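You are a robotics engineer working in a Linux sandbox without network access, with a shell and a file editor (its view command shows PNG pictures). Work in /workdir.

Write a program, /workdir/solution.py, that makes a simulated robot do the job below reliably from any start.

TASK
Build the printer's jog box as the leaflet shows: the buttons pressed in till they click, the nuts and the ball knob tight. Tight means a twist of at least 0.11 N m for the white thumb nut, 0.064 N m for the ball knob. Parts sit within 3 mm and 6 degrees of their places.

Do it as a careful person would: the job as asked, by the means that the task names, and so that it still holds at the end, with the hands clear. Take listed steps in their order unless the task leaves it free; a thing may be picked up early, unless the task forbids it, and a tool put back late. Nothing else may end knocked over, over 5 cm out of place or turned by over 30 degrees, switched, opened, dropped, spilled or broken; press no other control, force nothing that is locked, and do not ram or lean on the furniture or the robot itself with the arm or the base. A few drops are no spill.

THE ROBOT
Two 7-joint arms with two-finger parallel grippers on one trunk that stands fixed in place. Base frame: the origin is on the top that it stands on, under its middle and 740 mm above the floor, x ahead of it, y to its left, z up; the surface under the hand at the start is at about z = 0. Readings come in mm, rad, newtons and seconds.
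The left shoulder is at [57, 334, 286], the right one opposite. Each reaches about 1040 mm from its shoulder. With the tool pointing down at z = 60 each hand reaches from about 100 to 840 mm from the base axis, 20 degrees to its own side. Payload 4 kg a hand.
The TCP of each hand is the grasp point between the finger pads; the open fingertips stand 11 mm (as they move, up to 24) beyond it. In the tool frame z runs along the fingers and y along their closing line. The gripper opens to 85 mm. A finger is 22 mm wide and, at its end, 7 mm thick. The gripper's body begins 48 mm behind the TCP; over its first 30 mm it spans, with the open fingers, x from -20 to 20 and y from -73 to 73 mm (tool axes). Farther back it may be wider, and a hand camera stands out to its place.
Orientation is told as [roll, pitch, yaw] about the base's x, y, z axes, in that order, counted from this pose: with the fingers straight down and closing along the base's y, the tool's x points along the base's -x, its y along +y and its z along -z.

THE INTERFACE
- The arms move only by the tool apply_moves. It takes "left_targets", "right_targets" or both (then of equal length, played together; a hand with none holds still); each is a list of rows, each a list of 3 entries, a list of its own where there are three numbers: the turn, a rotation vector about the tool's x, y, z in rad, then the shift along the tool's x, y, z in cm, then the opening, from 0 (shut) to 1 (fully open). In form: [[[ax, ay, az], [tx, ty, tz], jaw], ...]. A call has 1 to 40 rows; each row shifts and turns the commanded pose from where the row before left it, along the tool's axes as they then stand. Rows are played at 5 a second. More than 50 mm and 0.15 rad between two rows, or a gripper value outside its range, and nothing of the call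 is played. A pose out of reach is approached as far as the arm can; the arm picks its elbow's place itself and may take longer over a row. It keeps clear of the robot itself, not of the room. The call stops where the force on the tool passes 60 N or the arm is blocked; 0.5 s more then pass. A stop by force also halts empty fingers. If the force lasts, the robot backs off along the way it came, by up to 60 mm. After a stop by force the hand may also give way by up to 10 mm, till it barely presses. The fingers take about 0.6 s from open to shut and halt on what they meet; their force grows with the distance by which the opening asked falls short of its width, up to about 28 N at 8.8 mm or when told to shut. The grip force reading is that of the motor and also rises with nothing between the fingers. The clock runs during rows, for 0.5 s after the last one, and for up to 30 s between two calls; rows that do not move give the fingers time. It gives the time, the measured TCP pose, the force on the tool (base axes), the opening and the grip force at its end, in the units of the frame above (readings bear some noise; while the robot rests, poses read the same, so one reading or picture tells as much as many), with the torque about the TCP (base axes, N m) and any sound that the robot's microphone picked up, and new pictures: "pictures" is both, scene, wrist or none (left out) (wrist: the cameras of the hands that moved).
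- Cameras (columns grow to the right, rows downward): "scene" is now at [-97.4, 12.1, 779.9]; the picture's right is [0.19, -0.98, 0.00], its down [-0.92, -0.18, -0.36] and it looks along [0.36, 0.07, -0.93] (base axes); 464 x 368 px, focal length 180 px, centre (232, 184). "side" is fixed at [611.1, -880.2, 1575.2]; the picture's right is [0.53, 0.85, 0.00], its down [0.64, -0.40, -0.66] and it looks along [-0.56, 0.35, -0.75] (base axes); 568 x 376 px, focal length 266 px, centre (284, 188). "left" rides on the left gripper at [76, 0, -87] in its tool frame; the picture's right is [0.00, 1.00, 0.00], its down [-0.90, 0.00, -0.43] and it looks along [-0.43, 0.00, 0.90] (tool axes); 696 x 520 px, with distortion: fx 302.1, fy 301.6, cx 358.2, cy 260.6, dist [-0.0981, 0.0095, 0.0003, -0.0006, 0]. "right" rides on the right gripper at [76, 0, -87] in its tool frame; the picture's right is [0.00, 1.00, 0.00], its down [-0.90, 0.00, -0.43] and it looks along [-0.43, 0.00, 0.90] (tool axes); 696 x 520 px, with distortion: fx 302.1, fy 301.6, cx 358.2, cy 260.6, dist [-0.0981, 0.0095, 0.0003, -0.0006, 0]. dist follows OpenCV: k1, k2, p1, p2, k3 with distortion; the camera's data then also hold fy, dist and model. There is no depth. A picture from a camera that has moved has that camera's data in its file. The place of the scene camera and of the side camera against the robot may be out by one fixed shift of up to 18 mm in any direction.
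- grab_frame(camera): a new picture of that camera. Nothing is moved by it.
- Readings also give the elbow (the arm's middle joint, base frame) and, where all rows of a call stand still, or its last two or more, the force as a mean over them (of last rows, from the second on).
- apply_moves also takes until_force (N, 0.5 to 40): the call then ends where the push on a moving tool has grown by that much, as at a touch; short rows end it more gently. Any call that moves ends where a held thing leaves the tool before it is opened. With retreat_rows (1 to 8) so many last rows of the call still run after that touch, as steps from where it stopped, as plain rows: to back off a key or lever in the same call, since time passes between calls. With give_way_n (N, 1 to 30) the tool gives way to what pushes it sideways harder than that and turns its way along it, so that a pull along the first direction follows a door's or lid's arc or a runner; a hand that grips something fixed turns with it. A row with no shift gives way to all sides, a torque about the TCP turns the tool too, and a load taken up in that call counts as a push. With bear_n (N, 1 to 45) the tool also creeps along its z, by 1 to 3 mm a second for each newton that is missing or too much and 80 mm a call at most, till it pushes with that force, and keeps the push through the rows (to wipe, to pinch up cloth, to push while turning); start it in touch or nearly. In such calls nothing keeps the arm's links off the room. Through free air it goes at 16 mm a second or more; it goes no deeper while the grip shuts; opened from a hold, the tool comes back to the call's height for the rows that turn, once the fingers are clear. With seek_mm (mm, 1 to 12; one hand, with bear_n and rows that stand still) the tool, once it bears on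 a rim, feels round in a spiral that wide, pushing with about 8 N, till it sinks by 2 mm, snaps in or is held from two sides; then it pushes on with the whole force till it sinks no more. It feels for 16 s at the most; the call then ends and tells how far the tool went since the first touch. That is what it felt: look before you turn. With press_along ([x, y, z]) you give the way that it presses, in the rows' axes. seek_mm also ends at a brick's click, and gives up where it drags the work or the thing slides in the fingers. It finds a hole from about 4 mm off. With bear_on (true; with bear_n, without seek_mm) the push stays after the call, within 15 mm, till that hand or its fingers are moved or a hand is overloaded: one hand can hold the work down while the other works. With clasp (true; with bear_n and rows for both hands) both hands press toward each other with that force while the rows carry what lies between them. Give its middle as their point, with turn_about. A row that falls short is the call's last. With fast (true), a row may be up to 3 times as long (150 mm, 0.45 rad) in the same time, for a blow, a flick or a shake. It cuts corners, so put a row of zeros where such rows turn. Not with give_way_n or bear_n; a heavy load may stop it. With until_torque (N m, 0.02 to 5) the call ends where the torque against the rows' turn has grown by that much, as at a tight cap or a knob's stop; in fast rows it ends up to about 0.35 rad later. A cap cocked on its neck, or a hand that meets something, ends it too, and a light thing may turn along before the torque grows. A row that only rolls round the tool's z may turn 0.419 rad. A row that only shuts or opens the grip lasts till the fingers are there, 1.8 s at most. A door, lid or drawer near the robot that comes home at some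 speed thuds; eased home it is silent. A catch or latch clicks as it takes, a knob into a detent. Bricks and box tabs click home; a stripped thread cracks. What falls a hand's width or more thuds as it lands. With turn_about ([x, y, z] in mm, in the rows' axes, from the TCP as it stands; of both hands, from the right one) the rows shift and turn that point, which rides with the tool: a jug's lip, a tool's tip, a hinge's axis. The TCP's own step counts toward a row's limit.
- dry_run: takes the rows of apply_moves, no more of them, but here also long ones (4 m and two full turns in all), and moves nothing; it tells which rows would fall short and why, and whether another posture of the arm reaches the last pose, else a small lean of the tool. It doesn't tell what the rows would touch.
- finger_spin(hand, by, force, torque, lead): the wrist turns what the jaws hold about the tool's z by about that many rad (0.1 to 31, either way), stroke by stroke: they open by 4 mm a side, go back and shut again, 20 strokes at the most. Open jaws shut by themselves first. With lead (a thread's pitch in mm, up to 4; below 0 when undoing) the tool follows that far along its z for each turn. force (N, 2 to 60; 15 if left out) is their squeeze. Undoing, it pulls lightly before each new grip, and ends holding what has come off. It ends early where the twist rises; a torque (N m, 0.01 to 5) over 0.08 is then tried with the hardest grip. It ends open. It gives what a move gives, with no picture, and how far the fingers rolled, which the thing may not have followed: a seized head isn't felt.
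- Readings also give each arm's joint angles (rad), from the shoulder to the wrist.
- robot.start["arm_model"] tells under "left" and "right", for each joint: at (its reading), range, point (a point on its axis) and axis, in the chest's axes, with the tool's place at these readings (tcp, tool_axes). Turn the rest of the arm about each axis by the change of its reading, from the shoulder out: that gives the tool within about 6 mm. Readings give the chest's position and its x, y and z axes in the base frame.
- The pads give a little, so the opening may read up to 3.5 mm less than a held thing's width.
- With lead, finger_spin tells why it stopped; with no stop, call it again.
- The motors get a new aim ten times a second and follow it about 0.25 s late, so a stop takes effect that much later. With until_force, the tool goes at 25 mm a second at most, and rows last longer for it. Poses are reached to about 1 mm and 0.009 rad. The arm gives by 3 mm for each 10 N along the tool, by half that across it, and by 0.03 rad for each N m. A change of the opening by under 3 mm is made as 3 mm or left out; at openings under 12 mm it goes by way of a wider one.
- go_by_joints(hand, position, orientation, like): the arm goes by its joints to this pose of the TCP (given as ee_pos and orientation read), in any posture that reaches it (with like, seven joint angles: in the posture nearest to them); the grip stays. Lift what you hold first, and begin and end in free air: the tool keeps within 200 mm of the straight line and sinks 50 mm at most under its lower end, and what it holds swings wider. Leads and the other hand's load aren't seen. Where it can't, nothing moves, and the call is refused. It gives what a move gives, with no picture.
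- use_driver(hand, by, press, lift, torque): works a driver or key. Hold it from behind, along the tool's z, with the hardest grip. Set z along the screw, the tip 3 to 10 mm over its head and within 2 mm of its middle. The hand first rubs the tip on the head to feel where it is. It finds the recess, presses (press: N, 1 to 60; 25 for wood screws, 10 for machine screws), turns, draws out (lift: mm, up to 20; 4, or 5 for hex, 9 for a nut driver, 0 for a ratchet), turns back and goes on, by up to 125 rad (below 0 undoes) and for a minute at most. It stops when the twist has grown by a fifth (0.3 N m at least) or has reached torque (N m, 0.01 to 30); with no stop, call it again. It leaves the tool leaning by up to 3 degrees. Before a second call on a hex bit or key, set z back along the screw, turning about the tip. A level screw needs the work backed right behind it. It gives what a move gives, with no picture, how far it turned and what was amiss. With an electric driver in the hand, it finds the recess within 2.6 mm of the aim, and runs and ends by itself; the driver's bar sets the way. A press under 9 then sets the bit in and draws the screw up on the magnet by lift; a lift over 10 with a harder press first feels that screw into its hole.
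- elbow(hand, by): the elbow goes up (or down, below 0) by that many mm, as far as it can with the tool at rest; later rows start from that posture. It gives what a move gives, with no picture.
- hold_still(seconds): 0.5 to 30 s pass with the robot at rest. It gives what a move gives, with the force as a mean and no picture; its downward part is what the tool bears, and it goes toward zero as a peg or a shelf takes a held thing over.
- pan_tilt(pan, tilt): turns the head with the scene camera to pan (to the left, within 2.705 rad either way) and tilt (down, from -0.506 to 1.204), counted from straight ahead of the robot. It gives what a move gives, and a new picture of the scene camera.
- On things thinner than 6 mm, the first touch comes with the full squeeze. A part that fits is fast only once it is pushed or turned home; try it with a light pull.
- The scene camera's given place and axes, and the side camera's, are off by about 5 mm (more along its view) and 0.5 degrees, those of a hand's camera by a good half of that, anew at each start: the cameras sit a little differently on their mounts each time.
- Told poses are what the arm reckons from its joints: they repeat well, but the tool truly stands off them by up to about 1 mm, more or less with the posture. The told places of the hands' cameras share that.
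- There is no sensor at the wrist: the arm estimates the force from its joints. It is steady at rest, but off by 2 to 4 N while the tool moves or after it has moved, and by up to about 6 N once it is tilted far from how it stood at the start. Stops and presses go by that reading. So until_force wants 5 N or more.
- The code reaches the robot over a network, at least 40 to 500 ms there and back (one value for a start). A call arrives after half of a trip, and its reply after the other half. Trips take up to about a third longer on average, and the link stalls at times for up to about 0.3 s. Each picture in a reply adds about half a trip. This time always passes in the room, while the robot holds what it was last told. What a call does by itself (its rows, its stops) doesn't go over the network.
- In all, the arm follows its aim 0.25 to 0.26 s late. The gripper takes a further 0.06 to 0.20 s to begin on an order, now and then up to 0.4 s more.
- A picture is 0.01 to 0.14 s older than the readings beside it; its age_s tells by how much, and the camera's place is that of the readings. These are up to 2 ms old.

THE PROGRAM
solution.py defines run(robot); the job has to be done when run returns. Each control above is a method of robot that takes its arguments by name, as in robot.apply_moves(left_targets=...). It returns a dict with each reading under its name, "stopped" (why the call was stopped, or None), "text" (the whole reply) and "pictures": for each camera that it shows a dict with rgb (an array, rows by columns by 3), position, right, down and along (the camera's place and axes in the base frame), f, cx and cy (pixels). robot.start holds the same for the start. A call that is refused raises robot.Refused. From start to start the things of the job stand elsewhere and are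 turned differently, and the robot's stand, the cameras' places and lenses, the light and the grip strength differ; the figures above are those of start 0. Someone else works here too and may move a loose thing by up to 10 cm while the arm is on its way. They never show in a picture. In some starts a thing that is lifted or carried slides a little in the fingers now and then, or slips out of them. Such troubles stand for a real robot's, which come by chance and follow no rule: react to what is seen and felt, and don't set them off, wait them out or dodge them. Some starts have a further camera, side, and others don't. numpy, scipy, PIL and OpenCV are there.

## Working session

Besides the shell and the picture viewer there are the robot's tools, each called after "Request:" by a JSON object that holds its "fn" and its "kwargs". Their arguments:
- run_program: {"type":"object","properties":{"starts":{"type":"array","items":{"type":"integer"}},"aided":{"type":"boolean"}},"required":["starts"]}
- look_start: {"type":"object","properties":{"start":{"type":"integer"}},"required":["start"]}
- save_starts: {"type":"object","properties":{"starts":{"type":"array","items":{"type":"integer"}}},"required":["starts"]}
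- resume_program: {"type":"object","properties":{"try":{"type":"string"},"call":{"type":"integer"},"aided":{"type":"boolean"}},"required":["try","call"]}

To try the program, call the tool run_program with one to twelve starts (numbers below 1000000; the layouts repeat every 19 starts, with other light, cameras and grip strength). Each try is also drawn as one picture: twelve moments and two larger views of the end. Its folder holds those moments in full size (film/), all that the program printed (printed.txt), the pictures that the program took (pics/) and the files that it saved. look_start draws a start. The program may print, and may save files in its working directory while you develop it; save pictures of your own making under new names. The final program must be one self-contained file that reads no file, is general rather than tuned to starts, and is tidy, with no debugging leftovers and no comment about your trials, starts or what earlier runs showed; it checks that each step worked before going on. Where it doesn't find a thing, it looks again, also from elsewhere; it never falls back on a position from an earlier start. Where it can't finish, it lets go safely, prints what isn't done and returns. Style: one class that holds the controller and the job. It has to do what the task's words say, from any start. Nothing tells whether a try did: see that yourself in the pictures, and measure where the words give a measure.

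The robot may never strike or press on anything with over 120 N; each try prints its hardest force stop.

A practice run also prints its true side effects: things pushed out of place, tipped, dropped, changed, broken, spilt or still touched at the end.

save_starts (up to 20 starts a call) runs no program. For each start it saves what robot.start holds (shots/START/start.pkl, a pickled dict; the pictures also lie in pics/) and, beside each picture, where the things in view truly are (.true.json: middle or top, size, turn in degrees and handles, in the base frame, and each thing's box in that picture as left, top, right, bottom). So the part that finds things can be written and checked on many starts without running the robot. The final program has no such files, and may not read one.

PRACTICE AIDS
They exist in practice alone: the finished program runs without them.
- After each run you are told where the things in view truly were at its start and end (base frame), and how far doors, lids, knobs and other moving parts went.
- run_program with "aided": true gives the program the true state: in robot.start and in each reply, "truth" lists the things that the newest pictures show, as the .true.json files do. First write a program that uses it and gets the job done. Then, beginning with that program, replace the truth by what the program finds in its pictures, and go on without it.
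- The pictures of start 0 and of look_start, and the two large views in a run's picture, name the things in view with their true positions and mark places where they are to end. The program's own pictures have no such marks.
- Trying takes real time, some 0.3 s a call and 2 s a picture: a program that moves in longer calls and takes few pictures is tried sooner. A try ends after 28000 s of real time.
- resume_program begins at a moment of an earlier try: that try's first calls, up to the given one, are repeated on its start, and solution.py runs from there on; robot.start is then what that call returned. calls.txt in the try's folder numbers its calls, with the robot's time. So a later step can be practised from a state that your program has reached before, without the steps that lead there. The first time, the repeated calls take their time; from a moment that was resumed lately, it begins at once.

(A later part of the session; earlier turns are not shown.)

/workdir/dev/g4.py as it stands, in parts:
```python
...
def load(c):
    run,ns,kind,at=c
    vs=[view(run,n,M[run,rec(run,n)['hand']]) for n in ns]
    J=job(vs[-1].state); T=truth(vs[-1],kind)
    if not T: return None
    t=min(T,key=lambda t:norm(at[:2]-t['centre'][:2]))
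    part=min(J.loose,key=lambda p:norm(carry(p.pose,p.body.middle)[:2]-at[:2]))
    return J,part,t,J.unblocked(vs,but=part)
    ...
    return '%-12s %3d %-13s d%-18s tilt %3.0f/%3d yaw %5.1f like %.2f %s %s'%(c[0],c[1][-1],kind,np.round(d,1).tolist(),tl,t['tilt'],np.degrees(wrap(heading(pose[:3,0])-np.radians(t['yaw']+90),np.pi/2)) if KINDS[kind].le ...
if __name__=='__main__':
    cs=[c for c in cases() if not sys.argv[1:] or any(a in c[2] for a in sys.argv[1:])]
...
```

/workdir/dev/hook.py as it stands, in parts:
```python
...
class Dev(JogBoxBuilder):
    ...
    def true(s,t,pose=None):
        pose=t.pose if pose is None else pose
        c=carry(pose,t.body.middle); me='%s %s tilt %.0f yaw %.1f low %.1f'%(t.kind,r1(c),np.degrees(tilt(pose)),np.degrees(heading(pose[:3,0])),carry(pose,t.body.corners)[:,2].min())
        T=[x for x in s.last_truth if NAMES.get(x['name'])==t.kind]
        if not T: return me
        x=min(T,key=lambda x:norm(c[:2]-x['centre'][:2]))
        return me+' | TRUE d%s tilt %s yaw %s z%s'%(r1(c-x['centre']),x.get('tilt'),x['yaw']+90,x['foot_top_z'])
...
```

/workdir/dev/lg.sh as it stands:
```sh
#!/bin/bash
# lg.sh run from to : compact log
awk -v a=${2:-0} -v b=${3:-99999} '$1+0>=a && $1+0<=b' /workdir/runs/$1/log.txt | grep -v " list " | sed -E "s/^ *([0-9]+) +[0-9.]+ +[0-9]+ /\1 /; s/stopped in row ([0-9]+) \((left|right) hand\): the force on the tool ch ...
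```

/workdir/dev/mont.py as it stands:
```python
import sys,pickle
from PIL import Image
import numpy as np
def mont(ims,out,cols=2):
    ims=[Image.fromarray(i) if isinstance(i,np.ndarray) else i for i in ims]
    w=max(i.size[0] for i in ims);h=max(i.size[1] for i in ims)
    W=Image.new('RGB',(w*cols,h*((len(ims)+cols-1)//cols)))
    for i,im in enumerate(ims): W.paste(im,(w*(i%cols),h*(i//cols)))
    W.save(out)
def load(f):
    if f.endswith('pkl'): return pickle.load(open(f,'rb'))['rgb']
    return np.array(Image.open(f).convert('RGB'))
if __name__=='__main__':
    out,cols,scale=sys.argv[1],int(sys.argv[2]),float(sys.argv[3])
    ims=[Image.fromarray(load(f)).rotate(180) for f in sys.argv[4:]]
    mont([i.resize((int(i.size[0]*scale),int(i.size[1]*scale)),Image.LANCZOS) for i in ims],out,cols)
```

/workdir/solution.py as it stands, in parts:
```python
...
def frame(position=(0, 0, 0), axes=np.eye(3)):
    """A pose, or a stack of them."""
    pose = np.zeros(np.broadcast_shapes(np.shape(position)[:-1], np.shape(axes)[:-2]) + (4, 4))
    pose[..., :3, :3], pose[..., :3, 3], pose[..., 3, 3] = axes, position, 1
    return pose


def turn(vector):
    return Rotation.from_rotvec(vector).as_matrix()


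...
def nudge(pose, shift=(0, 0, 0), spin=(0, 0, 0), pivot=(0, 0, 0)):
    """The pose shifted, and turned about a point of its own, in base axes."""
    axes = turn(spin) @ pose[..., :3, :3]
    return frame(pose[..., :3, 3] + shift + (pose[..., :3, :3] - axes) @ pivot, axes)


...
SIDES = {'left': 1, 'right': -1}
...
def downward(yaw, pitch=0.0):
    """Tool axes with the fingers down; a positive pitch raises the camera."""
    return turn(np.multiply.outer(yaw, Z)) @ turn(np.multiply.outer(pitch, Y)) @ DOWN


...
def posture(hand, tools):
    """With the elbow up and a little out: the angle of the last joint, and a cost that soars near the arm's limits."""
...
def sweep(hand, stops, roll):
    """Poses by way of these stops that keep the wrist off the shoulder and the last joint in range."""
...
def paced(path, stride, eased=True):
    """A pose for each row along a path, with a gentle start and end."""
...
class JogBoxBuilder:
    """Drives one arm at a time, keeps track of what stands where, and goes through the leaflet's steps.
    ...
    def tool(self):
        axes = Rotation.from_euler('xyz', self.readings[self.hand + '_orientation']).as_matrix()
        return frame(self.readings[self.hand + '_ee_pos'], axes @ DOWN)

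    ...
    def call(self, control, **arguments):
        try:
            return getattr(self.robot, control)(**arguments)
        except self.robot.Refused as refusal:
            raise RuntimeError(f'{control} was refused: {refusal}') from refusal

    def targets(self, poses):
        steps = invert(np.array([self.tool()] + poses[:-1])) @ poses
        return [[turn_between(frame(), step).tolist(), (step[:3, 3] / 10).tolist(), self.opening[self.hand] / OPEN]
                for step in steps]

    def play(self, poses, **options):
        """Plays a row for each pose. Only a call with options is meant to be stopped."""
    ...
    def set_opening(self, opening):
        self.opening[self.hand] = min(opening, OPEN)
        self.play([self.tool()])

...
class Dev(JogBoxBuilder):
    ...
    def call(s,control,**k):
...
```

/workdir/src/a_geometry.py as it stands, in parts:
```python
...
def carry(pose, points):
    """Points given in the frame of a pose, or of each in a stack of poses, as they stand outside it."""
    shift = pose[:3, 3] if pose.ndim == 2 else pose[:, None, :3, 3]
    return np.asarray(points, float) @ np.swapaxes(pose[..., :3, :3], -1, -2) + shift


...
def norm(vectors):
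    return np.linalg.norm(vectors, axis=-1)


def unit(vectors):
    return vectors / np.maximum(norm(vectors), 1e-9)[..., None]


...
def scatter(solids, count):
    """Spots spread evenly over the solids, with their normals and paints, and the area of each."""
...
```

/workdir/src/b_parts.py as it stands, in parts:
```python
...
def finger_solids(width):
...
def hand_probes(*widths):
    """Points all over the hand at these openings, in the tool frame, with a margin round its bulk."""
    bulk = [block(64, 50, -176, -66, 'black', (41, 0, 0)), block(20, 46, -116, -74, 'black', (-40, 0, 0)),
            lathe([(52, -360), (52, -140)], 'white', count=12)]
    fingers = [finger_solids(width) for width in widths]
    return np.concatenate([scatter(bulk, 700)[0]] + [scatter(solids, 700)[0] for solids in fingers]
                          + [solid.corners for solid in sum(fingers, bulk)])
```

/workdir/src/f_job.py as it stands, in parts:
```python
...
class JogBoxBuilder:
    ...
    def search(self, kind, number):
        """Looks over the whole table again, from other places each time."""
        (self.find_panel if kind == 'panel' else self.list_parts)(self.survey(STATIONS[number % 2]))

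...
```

View /tmp/a.png

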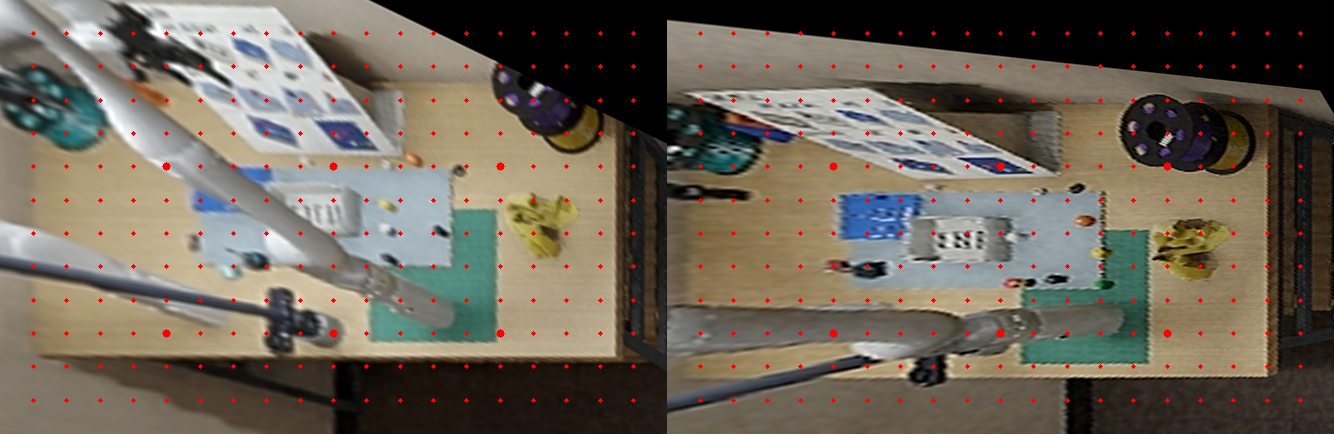

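```bash
cd /workdir; W=230 dev/lg.sh 013_start26 405 462 | awk 'NR<=24'; echo; W=200 dev/lg.sh 013_start31 380 412; echo;  W=200 dev/lg.sh 013_start37 540 583 | grep -v DRY
```

```text
405 l mv 13 uf6 [257.2,48.6,82.8] [0.0,-0.005,1.555] F [0.1,2.2,1.7] w 27.5 STOP13 
405 l peck 1 tool xy [0.28,-0.13] yaw -7.0 over entry -11.5
405 l ENTER white button True pecks 1
410 l mv 15 uf30 [256.7,49.7,93.4] [0.0,0.005,1.557] F [1.2,1.9,2.8] w 0.0 STOP14 
411 l press white button -0.2 True
411 l ==== STEP 7 green button
419 r examined True green button [158.4,-337.1,12.2] tilt 84 yaw -101.5 | TRUE d[0.4,0.9,-0.8] tilt 84 yaw 95.0 z[-6.0,33.0] like 0.49
419 r stand_up green button
420 r DRY right hand would fall short: row 19 (row 19: the arm would meet the robot's body; short by 21.0 mm and 0.0 rad; no clear posture reaches the last pose from here; it does with the tool turned by [0.157
421 r DRY right hand would fall short: row 18,19,20,26 (row 18: the arm would meet the robot's body; short by 36.0 mm and 0.0 rad; no clear posture reaches the last pose from here; it does with the tool turn
422 r DRY right hand would fall short: row 11,17 (row 11: the arm would meet the robot's body; short by 3.0 mm and 0.035 rad; no clear posture reaches the last pose from here; it does with the tool turned by [
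423 r DRY right hand would fall short: row 18,19,24 (row 18: the arm would meet the robot's body; short by 3.0 mm and 0.0 rad; no clear posture reaches the last pose from here; it does with the tool turned by
424 r DRY right hand would fall short: row 11,17 (row 11: the arm would meet the robot's body; short by 3.0 mm and 0.035 rad; no clear posture reaches the last pose from here; it does with the tool turned by [
425 r DRY right hand would fall short: row 18,19,24 (row 18: the arm would meet the robot's body; short by 3.0 mm and 0.0 rad; no clear posture reaches the last pose from here; it does with the tool turned by
426 r DRY right hand would fall short: row 19 (row 19: the arm would meet the robot's body; short by 23.0 mm and 0.0 rad; no clear posture reaches the last pose from here; it does with the tool turned by [0.157
427 r DRY right hand would fall short: row 18,19,20,26 (row 18: the arm would meet the robot's body; short by 36.0 mm and 0.0 rad; no clear posture reaches the last pose from here; it does with the tool turn
428 r DRY right hand would fall short: row 19 (row 19: the arm would meet the robot's body; short by 21.0 mm and 0.0 rad; no clear posture reaches the last pose from here; it does with the tool turned by [0.157
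429 r DRY right hand would fall short: row 18,19,20,26 (row 18: the arm would meet the robot's body; short by 36.0 mm and 0.0 rad; no clear posture reaches the last pose from here; it does with the tool turn
430 r DRY right hand would fall short: row 11,17 (row 11: the arm would meet the robot's body; short by 3.0 mm and 0.035 rad; no clear posture reaches the last pose from here; it does with the tool turned by [
431 r DRY right hand would fall short: row 18,19,24 (row 18: the arm would meet the robot's body; short by 3.0 mm and 0.0 rad; no clear posture reaches the last pose from here; it does with the tool turned by
432 r DRY right hand would fall short: row 11,17 (row 11: the arm would meet the robot's body; short by 3.0 mm and 0.035 rad; no clear posture reaches the last pose from here; it does with the tool turned by [
433 r DRY right hand would fall short: row 18,19,24 (row 18: the arm would meet the robot's body; short by 3.0 mm and 0.0 rad; no clear posture reaches the last pose from here; it does with the tool turned by
434 r DRY right hand would fall short: row 11,17 (row 11: the arm would meet the robot's body; short by 3.0 mm and 0.035 rad; no clear posture reaches the last pose from here; it does with the tool turned by [
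435 r DRY right hand would fall short: row 18,19,24 (row 18: the arm would meet the robot's body; short by 3.0 mm and 0.0 rad; no clear posture reaches the last pose from here; it does with the tool turned by

380 r press white button -0.2 True
380 r ==== STEP 7 green button
386 r examined True green button [164.4,-192.4,13.7] tilt 83 yaw -119.1 | TRUE d[-0.6,-0.4,0.7] tilt 84 yaw 178.0 z[-5.0,31.0] like 0.45
386 r stand_up green button
390 l grasp lean 23 rel 60 open 42
396 l settle 5 [[-0.29,-0.09,-0.09]]
397 l mv 3 uf8 [152.7,-192.3,26.4] [0.003,-0.428,-0.068] F [-4.4,-0.9,1.2] w 42.0 
399 l grasped green button [164.6,-192.4,13.7] tilt 84 yaw 176.4 | TRUE d[-1.4,0.6,-15.3] tilt 83 yaw 178.0 z[11.0,47.0] w 27.2
402 l mv 9 uf6 [243.6,-251.6,37.3] [0.0,1.04,2.098] F [-3.7,3.7,2.9] w 27.2 STOP9 
404 l SETBACK RuntimeError: there is no way for the arm
406 l SETBACK RuntimeError: there is no way for the arm
408 l SETBACK RuntimeError: there is no way for the arm
410 l SETBACK RuntimeError: there is no way for the arm
412 l Traceback (most recent call last):
412 l END

544 r examined True green button [155.9,-309.8,22.6] tilt 0 yaw 78.7 | TRUE d[-0.1,0.2,0.6] tilt 0 yaw 213.0 z[8.0,37.0] like 0.52
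544 r stand_up green button
547 r grasp lean 40 rel 40 open 42
550 r settle 2 [[-0.18,0.16,-0.28]]
551 r mv 3 uf8 [163.7,-317.0,41.5] [-0.003,-0.698,2.382] F [-0.2,-0.9,-0.5] w 42.2 
553 r grasped green button [156.0,-309.7,22.6] tilt 0 yaw 121.3 | TRUE d[0.0,0.3,-14.4] tilt 0 yaw 212.0 z[23.0,52.0] w 27.5
556 r mv 10 uf6 [180.6,-249.9,41.5] [0.0,-0.696,-1.832] F [-0.7,0.0,-0.3] w 27.5 STOP10 
564 r examined True green button [178.0,-259.7,22.5] tilt 0 yaw 146.7 | TRUE d[0.0,0.3,0.5] tilt 0 yaw -29.0 z[8.0,37.0] like 0.59
568 l grasp lean 0 rel 0 open 42
574 l settle 5 [[0.0,-0.68,-0.34]]
575 l mv 3 uf8 [178.2,-259.4,43.5] [0.005,0.003,-0.311] F [-0.9,0.0,-0.8] w 41.9 
577 l grasped green button [177.8,-260.0,22.5] tilt 0 yaw 147.1 | TRUE d[-0.2,0.0,-15.5] tilt 0 yaw -29.0 z[23.0,52.0] w 27.2
577 l SETBACK RuntimeError: there is no way for the arm
578 l mv 15 uf6 [178.1,-259.6,43.7] [0.003,0.003,-0.311] F [-0.8,-1.0,0.3] w 27.2 STOP6 
581 l SETBACK RuntimeError: there is no way for the arm
583 l Traceback (most recent call last):
583 l END
```

```bash
cd /workdir; cat runs/0{08,10,12,13}*/log.txt | grep DRY | sed -E 's/.*DRY //; s/row [0-9]+/row N/g; s/[0-9.]+/#/g' | cut -c1-170 | sort | uniq -c | sort -rn | head -20; cat dev/g6.py dev/replay.py; python - <<'E'
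import pickle,numpy as np,json,glob
for s in range(19):
    T={}
    for f in glob.glob(f'/workdir/shots/{s}/pics/*.true.json'):
        j=json.load(open(f))
        for t in (j if isinstance(j,list) else j.get('things',j)):
            T[t['name'],tuple(np.round(t['centre']))]=t
    out=[]
    for (n,c),t in T.items():
        if n.startswith(('jog','trial','printed','button panel')): continue
        d=min(np.hypot(c[0]-60,abs(c[1])-330),999)
        if d<190 or c[0]<130 or c[0]>505 or abs(c[1])>440: out.append('%s(%d,%d)d%d t%s'%(n[:9],c[0],c[1],d,t.get('tilt')))
    print(s,len(T),*out)
E
```

```text
     43 left hand would fall short: row N (row N: the arm would meet the robot's body; short by # mm and # rad; no clear posture reaches the last pose from here; it does with the
     42 right hand would fall short: row N, # (row N: the arm would meet the robot's body; short by # mm and # rad; no clear posture reaches the last pose from here; it does with
     39 right hand would fall short: row N, #, #, # (row N: the arm would meet the robot's body; short by # mm and # rad; no clear posture reaches the last pose from here; it doe
     31 right hand would fall short: row N (row N: the arm would meet the robot's body; short by # mm and # rad; no clear posture reaches the last pose from here; it does with th
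     18 right hand would fall short: row N, #, # (row N: the arm would meet the robot's body; short by # mm and # rad; no clear posture reaches the last pose from here; it does w
     12 left hand would fall short: row N, #, #, #, #, #, #, # (row N: joint # at its end (# is at the shoulder); short by # mm and # rad; another posture of the arm reaches the 
      6 right hand would fall short: row N, #, #, #, # (row N: the arm would meet the robot's body; short by # mm and # rad; no clear posture reaches the last pose from here; it 
      3 right hand would fall short: row N, #, # (row N: the arm would meet the robot's body; short by # mm and # rad; no clear posture reaches the last pose from here)
      3 left hand would fall short: row N, #, # (row N: the arm would meet the robot's body; short by # mm and # rad; no clear posture reaches the last pose from here)
      3 left hand would fall short: row N, # (row N: the arm would meet the robot's body; short by # mm and # rad; no clear posture reaches the last pose from here; it does with 
      2 right hand would fall short: row N (row N: the arm would meet the robot's body; short by # mm and # rad; no clear posture reaches the last pose from here)
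      2 left hand would fall short: row N, #, #, #, #, #, #, #, #, #, #, #, # (row N: joint #, # at its end (# is at the shoulder); short by # mm and # rad; another posture of th
      2 left hand would fall short: row N, #, #, #, #, #, #, #, #, # (row N: joint #, # at its end (# is at the shoulder); short by # mm and # rad; another posture of the arm rea
      2 left hand would fall short: row N, #, # (row N: the arm would meet the robot's body; short by # mm and # rad; no clear posture reaches the last pose from here; it does wi
      1 left hand would fall short: row N, #, #, #, # (row N: the arm would meet the robot's body; short by # mm and # rad; no clear posture reaches the last pose from here)
      1 left hand would fall short: row N, #, #, # (row N: the arm would meet the robot's body; short by # mm and # rad; no clear posture reaches the last pose from here; it does
      1 left hand would fall short: row N, # (row N: joint # at its end (# is at the shoulder); short by # mm and # rad; another posture of the arm reaches the last pose)
      1 left hand would fall short: row N (row N: the arm would meet the robot's body; short by # mm and # rad; no clear posture reaches the last pose from here)
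"""offline stand_up planning with a fake arm"""
from g4 import *
class Fake(JogBoxBuilder):
    def call(s,control,**k):
        return {'text':'every row is in reach'}
    def play(s,poses,**o):
        T=poses[-1]; s.readings=dict(s.readings); s.readings[s.hand+'_ee_pos']=T[:3,3]; s.readings[s.hand+'_orientation']=Rotation.from_matrix(T[:3,:3]@DOWN).as_euler('xyz')
        s.readings[s.hand+'_grip_width']=KINDS[s.held.kind].width if s.held else s.opening[s.hand]; s.readings[s.hand+'_joint angles']=[0]*6+[posture(s.hand,T)[0]]
    def travel(s,goal,beyond=()):
        ok=super().travel(goal,beyond)
        if not ok: print('   refused',s.hand,np.round(goal[:3,3]),'lean %.0f'%np.degrees(lean(goal)),'toward',np.round(np.degrees(heading(-goal[:3,2]))),'cam',np.round(np.degrees(heading(goal[:3,0]))))
        return ok
    def grasp(s,part,grip):
        T=part.pose@grip; s.held=part; part.grip=grip; s.play([T]); print('  grasp',s.hand,'lean %.0f'%np.degrees(lean(T)),'cam up' if T[2,0]>0 else 'cam down','toward',np.round(np.degrees(heading(-T[:3,2]))),np.round(posture(s.hand,T),1),'open',s.opening[s.hand],'grip',np.round(grip[:3,3]+grip[:3,2]*fingertip(KINDS[part.kind].width),1))
    def lower(s,d,**k): s.play([nudge(s.tool(),-(d-4)*Z)]); T=s.tool(); print('  put',np.round(s.held_pose()[:3,3]),'tilt %.0f'%np.degrees(tilt(s.held_pose())),'lean %.0f'%np.degrees(lean(T)),np.round(posture(s.hand,T),1))
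def two(a):
    c=[c for c in cases() if [c[0].split('start')[1],str(c[1][-1])]==a.split(':')][0]
    J,part,t,vs=load(c); b=S[c[2]]; g=J.ground(); pl=np.array(t['centre'])+[2,-2,0]; how=KINDS[c[2]]; J.__class__=Fake
    part.pose,sc=study(b,how,pl,g,vs); part.kind=c[2]; part.body=b; part.views=vs
    print(a,c[2],t['centre'],t['tilt'],'top toward',np.round(np.degrees(heading(part.pose[:3,2]))))
    for _ in range(3):
        t0=time.time()
        try: J.stand_up(part)
        except RuntimeError as e: print('  ',e); break
        finally: print('  %.1fs'%(time.time()-t0))
        if tilt(part.pose)<0.1: break
for a in sys.argv[1:]: two(a)
from vis import *
import json
from PIL import Image
S=kit_shapes()
def rec(run,n): return pickle.load(open(f'/workdir/runs/{run}/v{n:04d}.pkl','rb'))
def numbers(run): return [int(f[-8:-4]) for f in sorted(glob.glob(f'/workdir/runs/{run}/v*.pkl'))]
def final(run): return rec(run,numbers(run)[-1])['state']
def view(run,n,mount=None):
    d=rec(run,n); base=sorted([f[:-5] for f in glob.glob(f'/workdir/runs/{run}/pics/*.json') if '/000_' not in f and '.true' not in f],key=lambda f:int(os.path.basename(f).split('_')[0]))[numbers(run).index(n)-len(numbers(run))]
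    p=json.load(open(base+'.json')); p['rgb']=np.array(Image.open(base+'.png').convert('RGB'))
    v=make_view(p,d['hand'],d['tool'],d['width']); st=final(run)
    adjust(v,st['mounts'][v.hand] if mount is None else mount,st['gains'][v.hand]); v.truth=d['truth']; v.state=d['state']; v.n=n
    return v
def job(state):
    J=JogBoxBuilder.__new__(JogBoxBuilder); J.shapes=S
    mk=lambda t:t and Record(body=S[t['kind']],**t)
    for k in('hand','opening','mounts','gains','blanks','readings'): setattr(J,k,state[k])
    for k in('board','leaflet','case'): setattr(J,k,mk(state[k]))
    J.loose=[mk(t) for t in state['loose']]; J.fitted=[mk(t) for t in state['fitted']]; J.held=None if state['held'] is None else J.loose[state['held']]
    return J
def truth(v,kind): return [t for t in v.truth if N.get(t['name'])==kind]
def crop(v,P,size=300,pad=1.4):
    P=project(v,P); c=(P.min(0)+P.max(0))/2; k=size/((P.max(0)-P.min(0)).max()*pad)
    return cv2.warpAffine(v.rgb,np.array([[-k,0,size/2+k*c[0]],[0,-k,size/2+k*c[1]]]),(size,size),flags=cv2.INTER_CUBIC)
def pair(body,pose,v,size=300): return [crop(v,carry(pose,body.corners),size),draw([(body,pose,v)],size,1.4)]
0 16 battery b(206,297)d149 t0 black pus(62,-104)d226 t0
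1 16 battery b(186,307)d128 t15 radio mod(159,425)d137 t0 ball knob(576,-224)d526 t0
2 16 joystick (102,180)d155 t0 battery b(210,265)d163 t0 radio mod(209,439)d184 t10 white pus(60,-128)d202 t0 yellow pu(211,-292)d155 t0
3 16 battery b(171,267)d127 t14 green pus(133,-229)d124 t0 black pus(204,-210)d187 t0 stop butt(103,-144)d190 t0
4 16 battery b(137,231)d125 t0 radio mod(175,311)d116 t19 black pus(170,-251)d135 t84 black pus(197,-364)d141 t0
5 16 battery b(175,188)d182 t10 radio mod(217,270)d168 t0 ball knob(571,-327)d511 t0 white pus(225,-381)d172 t0 black pus(244,-283)d189 t0
6 16 joystick (117,182)d158 t0 battery b(222,231)d189 t0 radio mod(201,299)d144 t0 white pus(101,-163)d171 t0 green pus(170,-282)d120 t84
7 16 joystick (202,329)d142 t0 battery b(40,244)d88 t0 radio mod(218,459)d203 t0 green pus(158,-338)d98 t84 black pus(57,-242)d88 t0 black pus(174,-214)d162 t0
8 15 joystick (228,260)d182 t0 black pus(180,-223)d160 t84
9 15 joystick (197,279)d146 t0 radio mod(179,368)d124 t12 dust coll(572,-335)d512 t0 stop butt(228,-279)d175 t0
10 15 joystick (119,231)d115 t0
11 16 joystick (130,193)d153 t0 radio mod(143,294)d90 t0 ball knob(563,-246)d509 t0 white pus(183,-307)d125 t0 yellow pu(168,-176)d188 t84
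12 16 battery b(176,274)d128 t10 radio mod(220,381)d167 t17 dust coll(509,-424)d458 t0 green pus(166,-192)d174 t84 black pus(245,-361)d187 t0 stop butt(162,-311)d103 t83
13 16 battery b(171,237)d144 t9 radio mod(220,457)d204 t0 white pus(144,-227)d132 t0 stop butt(236,-309)d177 t83
14 16 battery b(94,243)d93 t0 radio mod(123,412)d103 t0 green pus(135,-208)d143 t0 stop butt(104,-74)d259 t0
15 14
16 13 joystick (116,215)d127 t9 radio mod(190,398)d146 t0 ball knob(518,-302)d458 t0 yellow pu(230,-347)d170 t84
17 13 radio mod(177,357)d120 t11 dust coll(518,-230)d468 t0 black pus(268,-441)d235 t0
18 15 joystick (50,233)d97 t0 battery b(184,301)d127 t0 radio mod(192,441)d172 t10 white pus(215,-335)d155 t84
```

```bash
cd /workdir
cat > dev/k1.py <<'E'

import pickle,re,time
def run(robot):
    J=JogBoxBuilder(robot); rng=np.random.default_rng(int(abs(robot.start['left_ee_pos'][0])*10)); out=[]
    def go(goal):
        path=sweep(J.hand,[J.tool(),goal],J.readings[J.hand+'_joint angles'][6]); J.play(paced(path,42))
    for J.hand in SIDES: go(frame((330,560*SIDES[J.hand],260),downward(np.pi+0.7*SIDES[J.hand])))
    for J.hand in SIDES:
        s=SIDES[J.hand]; go(frame((400,200*s,200),downward(np.pi)))
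        n=0
        while n<330:
            col=[(60,330*s),(60,330*s),(60,330*s),(60,-330*s),(0,0)][rng.integers(5)]
            az=rng.uniform(-1.9,1.5)*s if col[1]*s>0 else rng.uniform(0,1.8)*s if col[1] else rng.uniform(-1.3,1.3)
            r=np.array([np.cos(az),np.sin(az),0]); ln=rng.uniform(0,1.1); ld=az+rng.uniform(-1.7,1.7)
            ax=turn(ln*np.array([-np.sin(ld),np.cos(ld),0]))@downward(rng.uniform(0,2*np.pi))
            if abs(ax[2,1])>0.45: continue
            z=rng.uniform(22,45); op=rng.choice([0,35,42,56,85]); J.opening[J.hand]=op
            pre=frame(np.r_[col,z]+190*r,ax); end=frame(np.r_[col,z]+20*r,ax); mid=frame(np.r_[col,z]+110*r,ax)
            if not np.isfinite(posture(J.hand,pre)[1]) or posture(J.hand,mid)[1]>20 and rng.random()<0.85: continue
            path=list(sweep(J.hand,[J.tool(),nudge(pre,60*Z+40*r)],J.readings[J.hand+'_joint angles'][6])[5::6])+[pre,end]
            n+=1
            try: t=J.call('dry_run',**{J.hand+'_targets':J.targets(path)})['text']
            except RuntimeError as e: t=str(e)
            out.append(dict(hand=J.hand,col=col,pre=pre,end=end,op=op,rows=len(path),text=t,q=J.readings[J.hand+'_joint angles']))
        J.opening[J.hand]=85; go(frame((330,560*s,260),downward(np.pi+0.7*s)))
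    pickle.dump(out,open('dry.pkl','wb'))
E
cat src/[a-f]_*.py dev/k1.py > solution.py; python -c "compile(open('solution.py').read(),'s','exec')"
```

```text
(no output)
```

Request:
{"fn": "run_program", "kwargs": {"starts": [0,2,15], "aided": true}}

```text
start 0: the program ran to its end; ended at 98 s after 666 calls; force stops 0; side effects: none; picture: runs/014_start0/film.png
truly, at the start (base frame, mm): joystick unit middle [267.0, 335.0, 47.0], turned 73.0 degrees; battery block middle [206.0, 297.0, 17.0], turned -177.0 degrees; button panel middle [407.0, 350.0, 33.0], turned -90.0 degrees; dust collar middle [462.0, -331.0, 6.0], turned -13.0 degrees; white thumb nut middle [408.0, -74.0, 15.0], turned 68.0 degrees; white thumb nut middle [452.0, -90.0, 15.0], turned 29.0 degrees; ball knob middle [501.0, -203.0, 15.0], turned 121.0 degrees; white push button middle [144.0, -44.0, 14.0], turned -134.0 degrees; green push button middle [296.0, -309.0, 14.0], turned -59.0 degrees; yellow push button middle [293.0, -135.0, 22.0], turned -49.0 degrees; black push button middle [170.0, -134.0, 14.0], turned -116.0 degrees; black push button middle [62.0, -104.0, 14.0], turned -149.0 degrees; stop button middle [254.0, -218.0, 28.0], turned 22.0 degrees; jog box leaflet middle [616.0, 109.0, 133.0], turned -91.0 degrees; jog box case middle [340.0, 100.0, 36.0], turned -90.0 degrees; jog box parts board middle [340.0, 100.0, 10.0], turned -90.0 degrees
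truly, at the end (base frame, mm): joystick unit middle [267.0, 335.0, 47.0], turned 73.0 degrees; battery block middle [206.0, 297.0, 17.0], turned -177.0 degrees; button panel middle [407.0, 350.0, 33.0], turned -90.0 degrees; dust collar middle [462.0, -331.0, 6.0], turned -13.0 degrees; white thumb nut middle [408.0, -74.0, 15.0], turned 68.0 degrees; white thumb nut middle [452.0, -90.0, 15.0], turned 29.0 degrees; ball knob middle [501.0, -203.0, 15.0], turned 121.0 degrees; white push button middle [144.0, -44.0, 14.0], turned -134.0 degrees; green push button middle [296.0, -309.0, 14.0], turned -59.0 degrees; yellow push button middle [293.0, -135.0, 22.0], turned -49.0 degrees; black push button middle [170.0, -134.0, 14.0], turned -116.0 degrees; black push button middle [62.0, -104.0, 14.0], turned -149.0 degrees; stop button middle [254.0, -218.0, 28.0], turned 22.0 degrees; yellow cloth middle [309.0, -531.0, 21.0], its own corners [[252.0, -595.0, 1.0], [227.0, -528.0, 1.0], [382.0, -540.0, 1.0], [358.0, -645.0, 2.0]], 24% lying open; purple filament reel middle [625.0, -612.0, 99.0], turned -40.0 degrees; yellow filament reel middle [630.0, -620.0, 33.0], turned -90.0 degrees

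start 2: the program ran to its end; ended at 77 s after 666 calls; force stops 0; side effects: none; picture: runs/014_start2/film.png
truly, at the start (base frame, mm): joystick unit middle [102.0, 180.0, 39.0], turned -114.0 degrees; battery block middle [210.0, 265.0, 17.0], turned -180.0 degrees; radio module middle [209.0, 439.0, 11.0], turned 154.0 degrees; button panel middle [407.0, 300.0, 33.0], turned -90.0 degrees; dust collar middle [469.0, -370.0, 6.0], turned 141.0 degrees; white thumb nut middle [473.0, -82.0, 15.0], turned -85.0 degrees; white thumb nut middle [473.0, 28.0, 15.0], turned 85.0 degrees; ball knob middle [464.0, -203.0, 23.0], turned 162.0 degrees; white push button middle [60.0, -128.0, 14.0], turned -41.0 degrees; green push button middle [238.0, -119.0, 22.0], turned 142.0 degrees; yellow push button middle [211.0, -292.0, 22.0], turned -137.0 degrees; black push button middle [167.0, -85.0, 14.0], turned 116.0 degrees; black push button middle [271.0, -305.0, 22.0], turned -151.0 degrees; stop button middle [211.0, -170.0, 28.0], turned -168.0 degrees; jog box leaflet middle [610.0, -35.0, 133.0], turned -87.0 degrees; jog box case middle [340.0, 50.0, 36.0], turned -90.0 degrees
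truly, at the end (base frame, mm): joystick unit middle [102.0, 180.0, 39.0], turned -114.0 degrees; battery block middle [210.0, 265.0, 17.0], turned -180.0 degrees; radio module middle [209.0, 439.0, 11.0], turned 154.0 degrees; button panel middle [407.0, 300.0, 33.0], turned -90.0 degrees; dust collar middle [469.0, -370.0, 6.0], turned 141.0 degrees; white thumb nut middle [473.0, -82.0, 15.0], turned -85.0 degrees; white thumb nut middle [473.0, 28.0, 15.0], turned 85.0 degrees; ball knob middle [464.0, -203.0, 23.0], turned 162.0 degrees; white push button middle [60.0, -128.0, 14.0], turned -41.0 degrees; green push button middle [238.0, -119.0, 22.0], turned 142.0 degrees; yellow push button middle [211.0, -292.0, 22.0], turned -137.0 degrees; black push button middle [167.0, -85.0, 14.0], turned 116.0 degrees; black push button middle [271.0, -305.0, 22.0], turned -151.0 degrees; stop button middle [211.0, -170.0, 28.0], turned -168.0 degrees; yellow cloth middle [309.0, -581.0, 21.0], its own corners [[252.0, -645.0, 1.0], [227.0, -578.0, 1.0], [382.0, -590.0, 1.0], [358.0, -695.0, 2.0]], 24% lying open; purple filament reel middle [625.0, -662.0, 99.0], turned -40.0 degrees

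start 15: the program ran to its end; ended at 258 s after 666 calls; force stops 0; side effects: none; picture: runs/014_start15/film.png
truly, at the start (base frame, mm): joystick unit middle [247.0, 254.0, 47.0], turned -88.0 degrees; button panel middle [407.0, 350.0, 33.0], turned -90.0 degrees; dust collar middle [405.0, -168.0, 14.0], turned 36.0 degrees; white thumb nut middle [461.0, 129.0, 15.0], turned 152.0 degrees; white thumb nut middle [503.0, -47.0, 7.0], turned 11.0 degrees; ball knob middle [413.0, -260.0, 23.0], turned 62.0 degrees; green push button middle [238.0, -232.0, 22.0], turned 14.0 degrees; yellow push button middle [369.0, -92.0, 22.0], turned -115.0 degrees; black push button middle [356.0, -317.0, 14.0], turned 111.0 degrees; stop button middle [249.0, -181.0, 28.0], turned -179.0 degrees; jog box leaflet middle [629.0, 127.0, 133.0], turned -88.0 degrees; jog box case middle [340.0, 100.0, 36.0], turned -90.0 degrees; jog box parts board middle [340.0, 100.0, 10.0], turned -90.0 degrees; trial print middle [680.0, 600.0, 45.0], turned -76.0 degrees
truly, at the end (base frame, mm): joystick unit middle [247.0, 254.0, 47.0], turned -88.0 degrees; button panel middle [407.0, 350.0, 33.0], turned -90.0 degrees; dust collar middle [405.0, -168.0, 14.0], turned 36.0 degrees; white thumb nut middle [461.0, 129.0, 15.0], turned 152.0 degrees; white thumb nut middle [503.0, -47.0, 7.0], turned 11.0 degrees; ball knob middle [413.0, -260.0, 23.0], turned 62.0 degrees; white push button middle [136.0, -65.0, 14.0], turned -104.0 degrees; yellow push button middle [369.0, -92.0, 22.0], turned -115.0 degrees; black push button middle [101.0, -135.0, 14.0], turned -29.0 degrees; black push button middle [356.0, -317.0, 14.0], turned 111.0 degrees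; yellow cloth middle [309.0, -531.0, 21.0], its own corners [[252.0, -595.0, 1.0], [227.0, -528.0, 1.0], [382.0, -540.0, 1.0], [358.0, -645.0, 2.0]], 24% lying open; purple filament reel middle [625.0, -612.0, 99.0], turned -40.0 degrees; yellow filament reel middle [630.0, -620.0, 33.0], turned -90.0 degrees; trial print middle [680.0, 600.0, 45.0], turned -76.0 degrees; printed cone middle [660.0, 680.0, 35.0], turned -90.0 degrees
```

```bash
cd /workdir/dev; cat > k2.py <<'E'
from vis import *
import re,collections
D=sum((pickle.load(open(f,'rb')) for f in glob.glob('../runs/014*/dry.pkl')),[])
R=[]
C=collections.Counter()
for d in D:
    m=re.search(r'\(row (\d+): (.*?); short by ([\d.]+) mm and ([\d.]+) rad',d['text'])
    if not m: C[re.sub(r'[\d.]+','#',d['text'][:60])]+=1; continue
    row,why,mm,rad=int(m[1]),m[2],float(m[3]),float(m[4]); C[row==d['rows'],why]+=1
    if row==d['rows'] and 'body' in why:
        T=nudge(d['end'],unit((d['pre']-d['end'])[:3,3])*mm); d.update(T=T,mm=mm,rad=rad); R.append(d)
if __name__=='__main__':
    for k,v in C.most_common(12): print(v,k)
    for d in D[:3]: print(d['text'])
    print(np.unique([d['mm'] for d in R],return_counts=True))
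E
python k2.py
```

```text
1638 (True, "the arm would meet the robot's body")
177 (True, 'joint 4 at its end (1 is at the shoulder)')
75 (False, "the arm would meet the robot's body")
46 (False, 'the arm would meet the other arm')
28 (True, 'the arm would meet the other arm')
6 (False, 'joint 4 at its end (1 is at the shoulder)')
5 (True, 'joint 4, 7 at its end (1 is at the shoulder)')
3 (False, 'joint 6 at its end (1 is at the shoulder)')
2 (False, 'joint 7 at its end (1 is at the shoulder)')
left hand would fall short: row 12 (row 12: the arm would meet the robot's body; short by 61.0 mm and 0.0 rad; no clear posture reaches the last pose from here)
left hand would fall short: row 12 (row 12: the arm would meet the robot's body; short by 112.0 mm and 0.0 rad; no clear posture reaches the last pose from here)
left hand would fall short: row 12 (row 12: the arm would meet the robot's body; short by 90.0 mm and 0.0 rad; no clear posture reaches the last pose from here)
(array([ 19.,  20.,  21.,  23.,  24.,  25.,  27.,  28.,  29.,  31.,  32.,
        33.,  34.,  35.,  36.,  37.,  38.,  39.,  40.,  41.,  42.,  43.,
        44.,  45.,  46.,  47.,  48.,  49.,  50.,  52.,  53.,  54.,  55.,
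        56.,  57.,  58.,  60.,  61.,  62.,  64.,  65.,  66.,  67.,  68.,
        69.,  70.,  72.,  73.,  74.,  75.,  76.,  77.,  78.,  80.,  81.,
        82.,  84.,  85.,  86.,  88.,  89.,  90.,  92.,  93.,  94.,  95.,
        96.,  97.,  98., 100., 101., 102., 104., 105., 106., 108., 109.,
       110., 112., 113., 114., 116., 117., 118., 120., 121., 122., 125.,
       126., 127., 128., 129., 130., 131., 133., 134., 136., 149.]), array([ 1,  1,  2,  1,  1,  6,  4,  7, 11,  2,  9, 11,  2,  4, 15, 16,  1,
       20,  9, 15,  6,  7, 11, 22, 14,  2, 15, 15, 17, 18, 12, 19,  1, 24,
       17, 22, 16, 19, 28, 34, 25, 25,  1, 27, 20, 30, 36, 44, 24,  4, 30,
       41, 33, 39, 40, 46, 52, 60, 46, 58, 48, 64, 46, 27, 22,  2, 24,  9,
       20, 15, 19, 21, 17, 28, 19, 17, 21, 18, 11,  8,  4,  1,  5,  2,  2,
        2,  1,  4,  3,  3,  1,  5,  2,  2,  2,  1,  1,  3]))
```

```bash
cd /workdir/dev; rm -f /tmp/a.png; cat > k3.py <<'E'
from k2 import *
import matplotlib; 
E
python -c "import matplotlib" ; cat > k3.py <<'E'
from k2 import *
P={op:hand_probes(op) for op in (0,35,42,56,85)}
for name,sel in (('own',lambda d:d['col'][1]*SIDES[d['hand']]>0),('other',lambda d:d['col'][1]*SIDES[d['hand']]<0),('mast',lambda d:d['col'][1]==0)):
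    Q=[d for d in R if sel(d) and d['rad']<0.02]
    print(name,len(Q))
    for op in P:
        r=np.array([norm(carry(d['T'],P[op])[:,:2]-d['col']).min() for d in Q if d['op']==op]); print('  ',op,np.percentile(r,[0,5,25,50,75,95,100]).round())
    tc=np.array([norm(d['T'][:2,3]-d['col']) for d in Q]); print('  tcp',np.percentile(tc,[0,5,25,50,75,95,100]).round())
# closest points in tool frame
Q=[d for d in R if d['col'][1] and d['rad']<0.02]
rows=[]
for d in Q:
    p=carry(d['T'],P[d['op']]); r=norm(p[:,:2]-d['col']); i=r.argmin(); rows.append([r[i],*P[d['op']][i],p[i,2],d['op']])
rows=np.array(rows); rows[:,2]=abs(rows[:,2])
import collections
G=collections.defaultdict(list)
for r in rows: G[tuple((np.round(r[1:4]/12)*12).astype(int).tolist())].append(r[0])
for k,v in sorted(G.items(),key=lambda e:-len(e[1]))[:22]: print(k,len(v),np.percentile(v,[0,25,50,75,100]).round())
E
python k3.py
```

```text
own 510
   0 [ 20.  29.  37.  60.  79.  88. 152.]
   35 [14. 24. 35. 55. 67. 77. 80.]
   42 [ 13.  23.  37.  57.  69.  75. 116.]
   56 [15. 31. 42. 53. 64. 69. 71.]
   85 [ 22.  30.  51.  56.  59.  62. 121.]
  tcp [ 40.  54.  78.  96. 106. 121. 169.]
other 632
   0 [ 5. 18. 32. 48. 64. 82. 90.]
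   35 [14. 21. 33. 52. 65. 75. 76.]
   42 [11. 16. 34. 49. 65. 72. 74.]
   56 [ 15.  22.  39.  52.  62.  68. 106.]
   85 [17. 25. 39. 49. 53. 58. 65.]
  tcp [ 47.  65.  94. 109. 124. 137. 156.]
mast 496
   0 [ 0.  2. 10. 37. 55. 74. 80.]
   35 [ 1.  2. 17. 38. 51. 68. 72.]
   42 [ 1.  2. 11. 36. 49. 61. 66.]
   56 [ 1.  2.  6. 28. 43. 57. 66.]
   85 [ 1.  3. 13. 35. 43. 54. 55.]
  tcp [ 39.  54.  74.  92. 105. 110. 118.]
(108, 48, -72) 173 [ 5. 21. 31. 46. 79.]
(-12, 24, 24) 116 [ 13.  40.  52.  64. 116.]
(-60, 48, -72) 97 [21. 35. 43. 52. 84.]
(-12, 48, 12) 58 [34. 53. 57. 58. 62.]
(108, 12, -72) 48 [27. 31. 34. 36. 47.]
(-12, 12, 24) 46 [20. 35. 48. 62. 88.]
(-24, 72, -84) 41 [53. 58. 63. 67. 75.]
(-12, 36, 24) 38 [ 39.  53.  58.  61. 106.]
(12, 12, 24) 35 [ 26.  37.  59.  80. 152.]
(24, 72, -84) 33 [55. 60. 65. 68. 74.]
(12, 48, 12) 33 [ 43.  55.  57.  60. 121.]
(108, 24, -72) 28 [28. 34. 35. 42. 49.]
(12, 24, 24) 27 [16. 42. 57. 67. 76.]
(12, 48, -24) 25 [66. 71. 73. 75. 78.]
(-24, 60, -84) 23 [61. 69. 78. 81. 89.]
(-12, 48, -24) 19 [60. 69. 72. 74. 79.]
(24, 72, -48) 18 [49. 50. 53. 55. 59.]
(-24, 72, -48) 18 [ 43.  50.  52.  54. 101.]
(60, 48, -72) 18 [36. 43. 51. 59. 83.]
(12, 36, 24) 16 [31. 55. 62. 66. 71.]
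(12, 60, -24) 16 [61. 63. 67. 68. 73.]
(24, 60, -84) 15 [62. 67. 75. 81. 88.]Traceback (most recent call last):
  File "<string>", line 1, in <module>
    import matplotlib
ModuleNotFoundError: No module named 'matplotlib'
```

```bash
cd /workdir/dev; cat > k3.py <<'E'
from k2 import *
F=finger_solids(85); P=np.concatenate([scatter(F,2500)[0]]+[s.corners for s in F])
import collections
for name,sel in (('own',lambda d:d['col'][1]*SIDES[d['hand']]>0),('other',lambda d:d['col'][1]*SIDES[d['hand']]<0),('mast',lambda d:d['col'][1]==0)):
    Q=[d for d in R if sel(d) and d['rad']<0.02]
    print(name,len(Q))
    for op in (0,35,42,56,85):
        r=np.array([norm(carry(d['T'],P)[:,:2]-d['col']).min() for d in Q if d['op']==op]); print('  ',op,np.percentile(r,[0,5,25,50,75,95,100]).round())
    G=collections.defaultdict(list)
    for d in Q:
        p=carry(d['T'],P); r=norm(p[:,:2]-d['col']); i=r.argmin()
        w=d['T'][:3,:3].T@unit(np.r_[d['col']-d['T'][:2,3],0])
        G[int(np.round(np.degrees(np.arctan2(abs(w[1]),w[0]))/45)*45),int(np.round(w[2]/0.35))].append(r[i])
    for k in sorted(G): 
        if len(G[k])>5: print('    dir',k,len(G[k]),np.percentile(G[k],[0,25,50,75,100]).round())
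E
python k3.py
```

```text
own 510
   0 [ 19.  41.  54.  57.  59.  69. 120.]
   35 [40. 49. 54. 57. 59. 71. 85.]
   42 [ 31.  42.  53.  57.  59.  68. 118.]
   56 [33. 48. 55. 58. 59. 68. 87.]
   85 [ 47.  50.  54.  57.  60.  70. 121.]
    dir (0, 1) 16 [66. 70. 76. 82. 87.]
    dir (0, 2) 43 [47. 56. 58. 68. 83.]
    dir (45, 0) 7 [47. 56. 57. 58. 74.]
    dir (45, 1) 44 [33. 52. 56. 59. 70.]
    dir (45, 2) 54 [37. 54. 57. 59. 70.]
    dir (90, 0) 31 [51. 56. 58. 59. 62.]
    dir (90, 1) 106 [ 49.  57.  59.  60. 121.]
    dir (90, 2) 30 [52. 55. 57. 58. 60.]
    dir (135, 0) 14 [ 40.  49.  54.  55. 101.]
    dir (135, 1) 51 [19. 49. 54. 58. 62.]
    dir (135, 2) 72 [ 32.  54.  57.  59. 118.]
    dir (180, 2) 39 [45. 51. 55. 58. 59.]
other 632
   0 [ 38.  48.  53.  56.  65. 104. 115.]
   35 [ 41.  45.  51.  55.  63. 102. 116.]
   42 [ 44.  49.  52.  55.  69. 105. 115.]
   56 [ 39.  45.  51.  55.  60.  99. 116.]
   85 [ 34.  47.  52.  56.  62.  87. 112.]
    dir (0, 0) 36 [ 70.  98. 110. 113. 116.]
    dir (0, 1) 38 [ 54.  76.  89.  96. 108.]
    dir (0, 2) 13 [43. 58. 59. 59. 70.]
    dir (45, 0) 96 [ 43.  51.  57.  78. 104.]
    dir (45, 1) 63 [40. 51. 55. 58. 90.]
    dir (45, 2) 13 [44. 53. 54. 56. 59.]
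    dir (90, 0) 91 [46. 52. 54. 56. 61.]
    dir (90, 1) 75 [49. 53. 55. 57. 65.]
    dir (90, 2) 7 [53. 55. 56. 56. 57.]
    dir (135, 0) 60 [39. 48. 51. 55. 69.]
    dir (135, 1) 71 [ 34.  49.  52.  56. 100.]
    dir (135, 2) 12 [40. 54. 56. 57. 60.]
    dir (180, 0) 20 [62. 67. 71. 72. 74.]
    dir (180, 1) 20 [52. 56. 60. 63. 68.]
    dir (180, 2) 17 [49. 52. 53. 57. 59.]
mast 496
   0 [16. 26. 35. 42. 52. 60. 71.]
   35 [23. 29. 36. 45. 52. 56. 74.]
   42 [ 8. 30. 37. 42. 52. 55. 70.]
   56 [22. 28. 35. 41. 52. 57. 66.]
   85 [21. 29. 35. 42. 53. 63. 72.]
    dir (0, 0) 31 [16. 53. 63. 68. 74.]
    dir (0, 1) 20 [34. 42. 44. 50. 58.]
    dir (0, 2) 8 [43. 51. 52. 53. 54.]
    dir (45, 0) 72 [21. 34. 38. 44. 64.]
    dir (45, 1) 38 [34. 46. 51. 53. 57.]
    dir (45, 2) 14 [40. 52. 53. 54. 55.]
    dir (90, 0) 81 [32. 36. 39. 43. 55.]
    dir (90, 1) 37 [33. 49. 51. 53. 57.]
    dir (135, 0) 74 [17. 31. 36. 40. 53.]
    dir (135, 1) 51 [31. 47. 53. 54. 56.]
    dir (135, 2) 13 [41. 49. 55. 55. 56.]
    dir (180, 0) 31 [ 8. 27. 30. 32. 37.]
    dir (180, 1) 22 [26. 37. 39. 47. 54.]
```

```bash
cd /workdir; python - <<'E'
s=open('dev/k1.py').read()
s=s.replace("while n<330:","while n<60:\n            if n%20==0: op=[35,56,42][n//20]; J.set_opening(op); J.set_opening(op); n+=1")
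s=s.replace("op=rng.choice([0,35,42,56,85]); J.opening[J.hand]=op","pass").replace("(60,-330*s),(0,0)][rng.integers(5)]","(60,-330*s)][rng.integers(4)]").replace("end=frame(np.r_[col,z]+20*r,ax)","end=frame(np.r_[col,z]+40*r,ax)")
s=s.replace("            if not np.isfinite","            if abs(ax[:,1]@r)<0.6: continue\n            if not np.isfinite")
open('dev/k1.py','w').write(s)
E
cat src/[a-f]_*.py dev/k1.py > solution.py; python -c "compile(open('solution.py').read(),'s','exec')"
```

```text
(no output)
```

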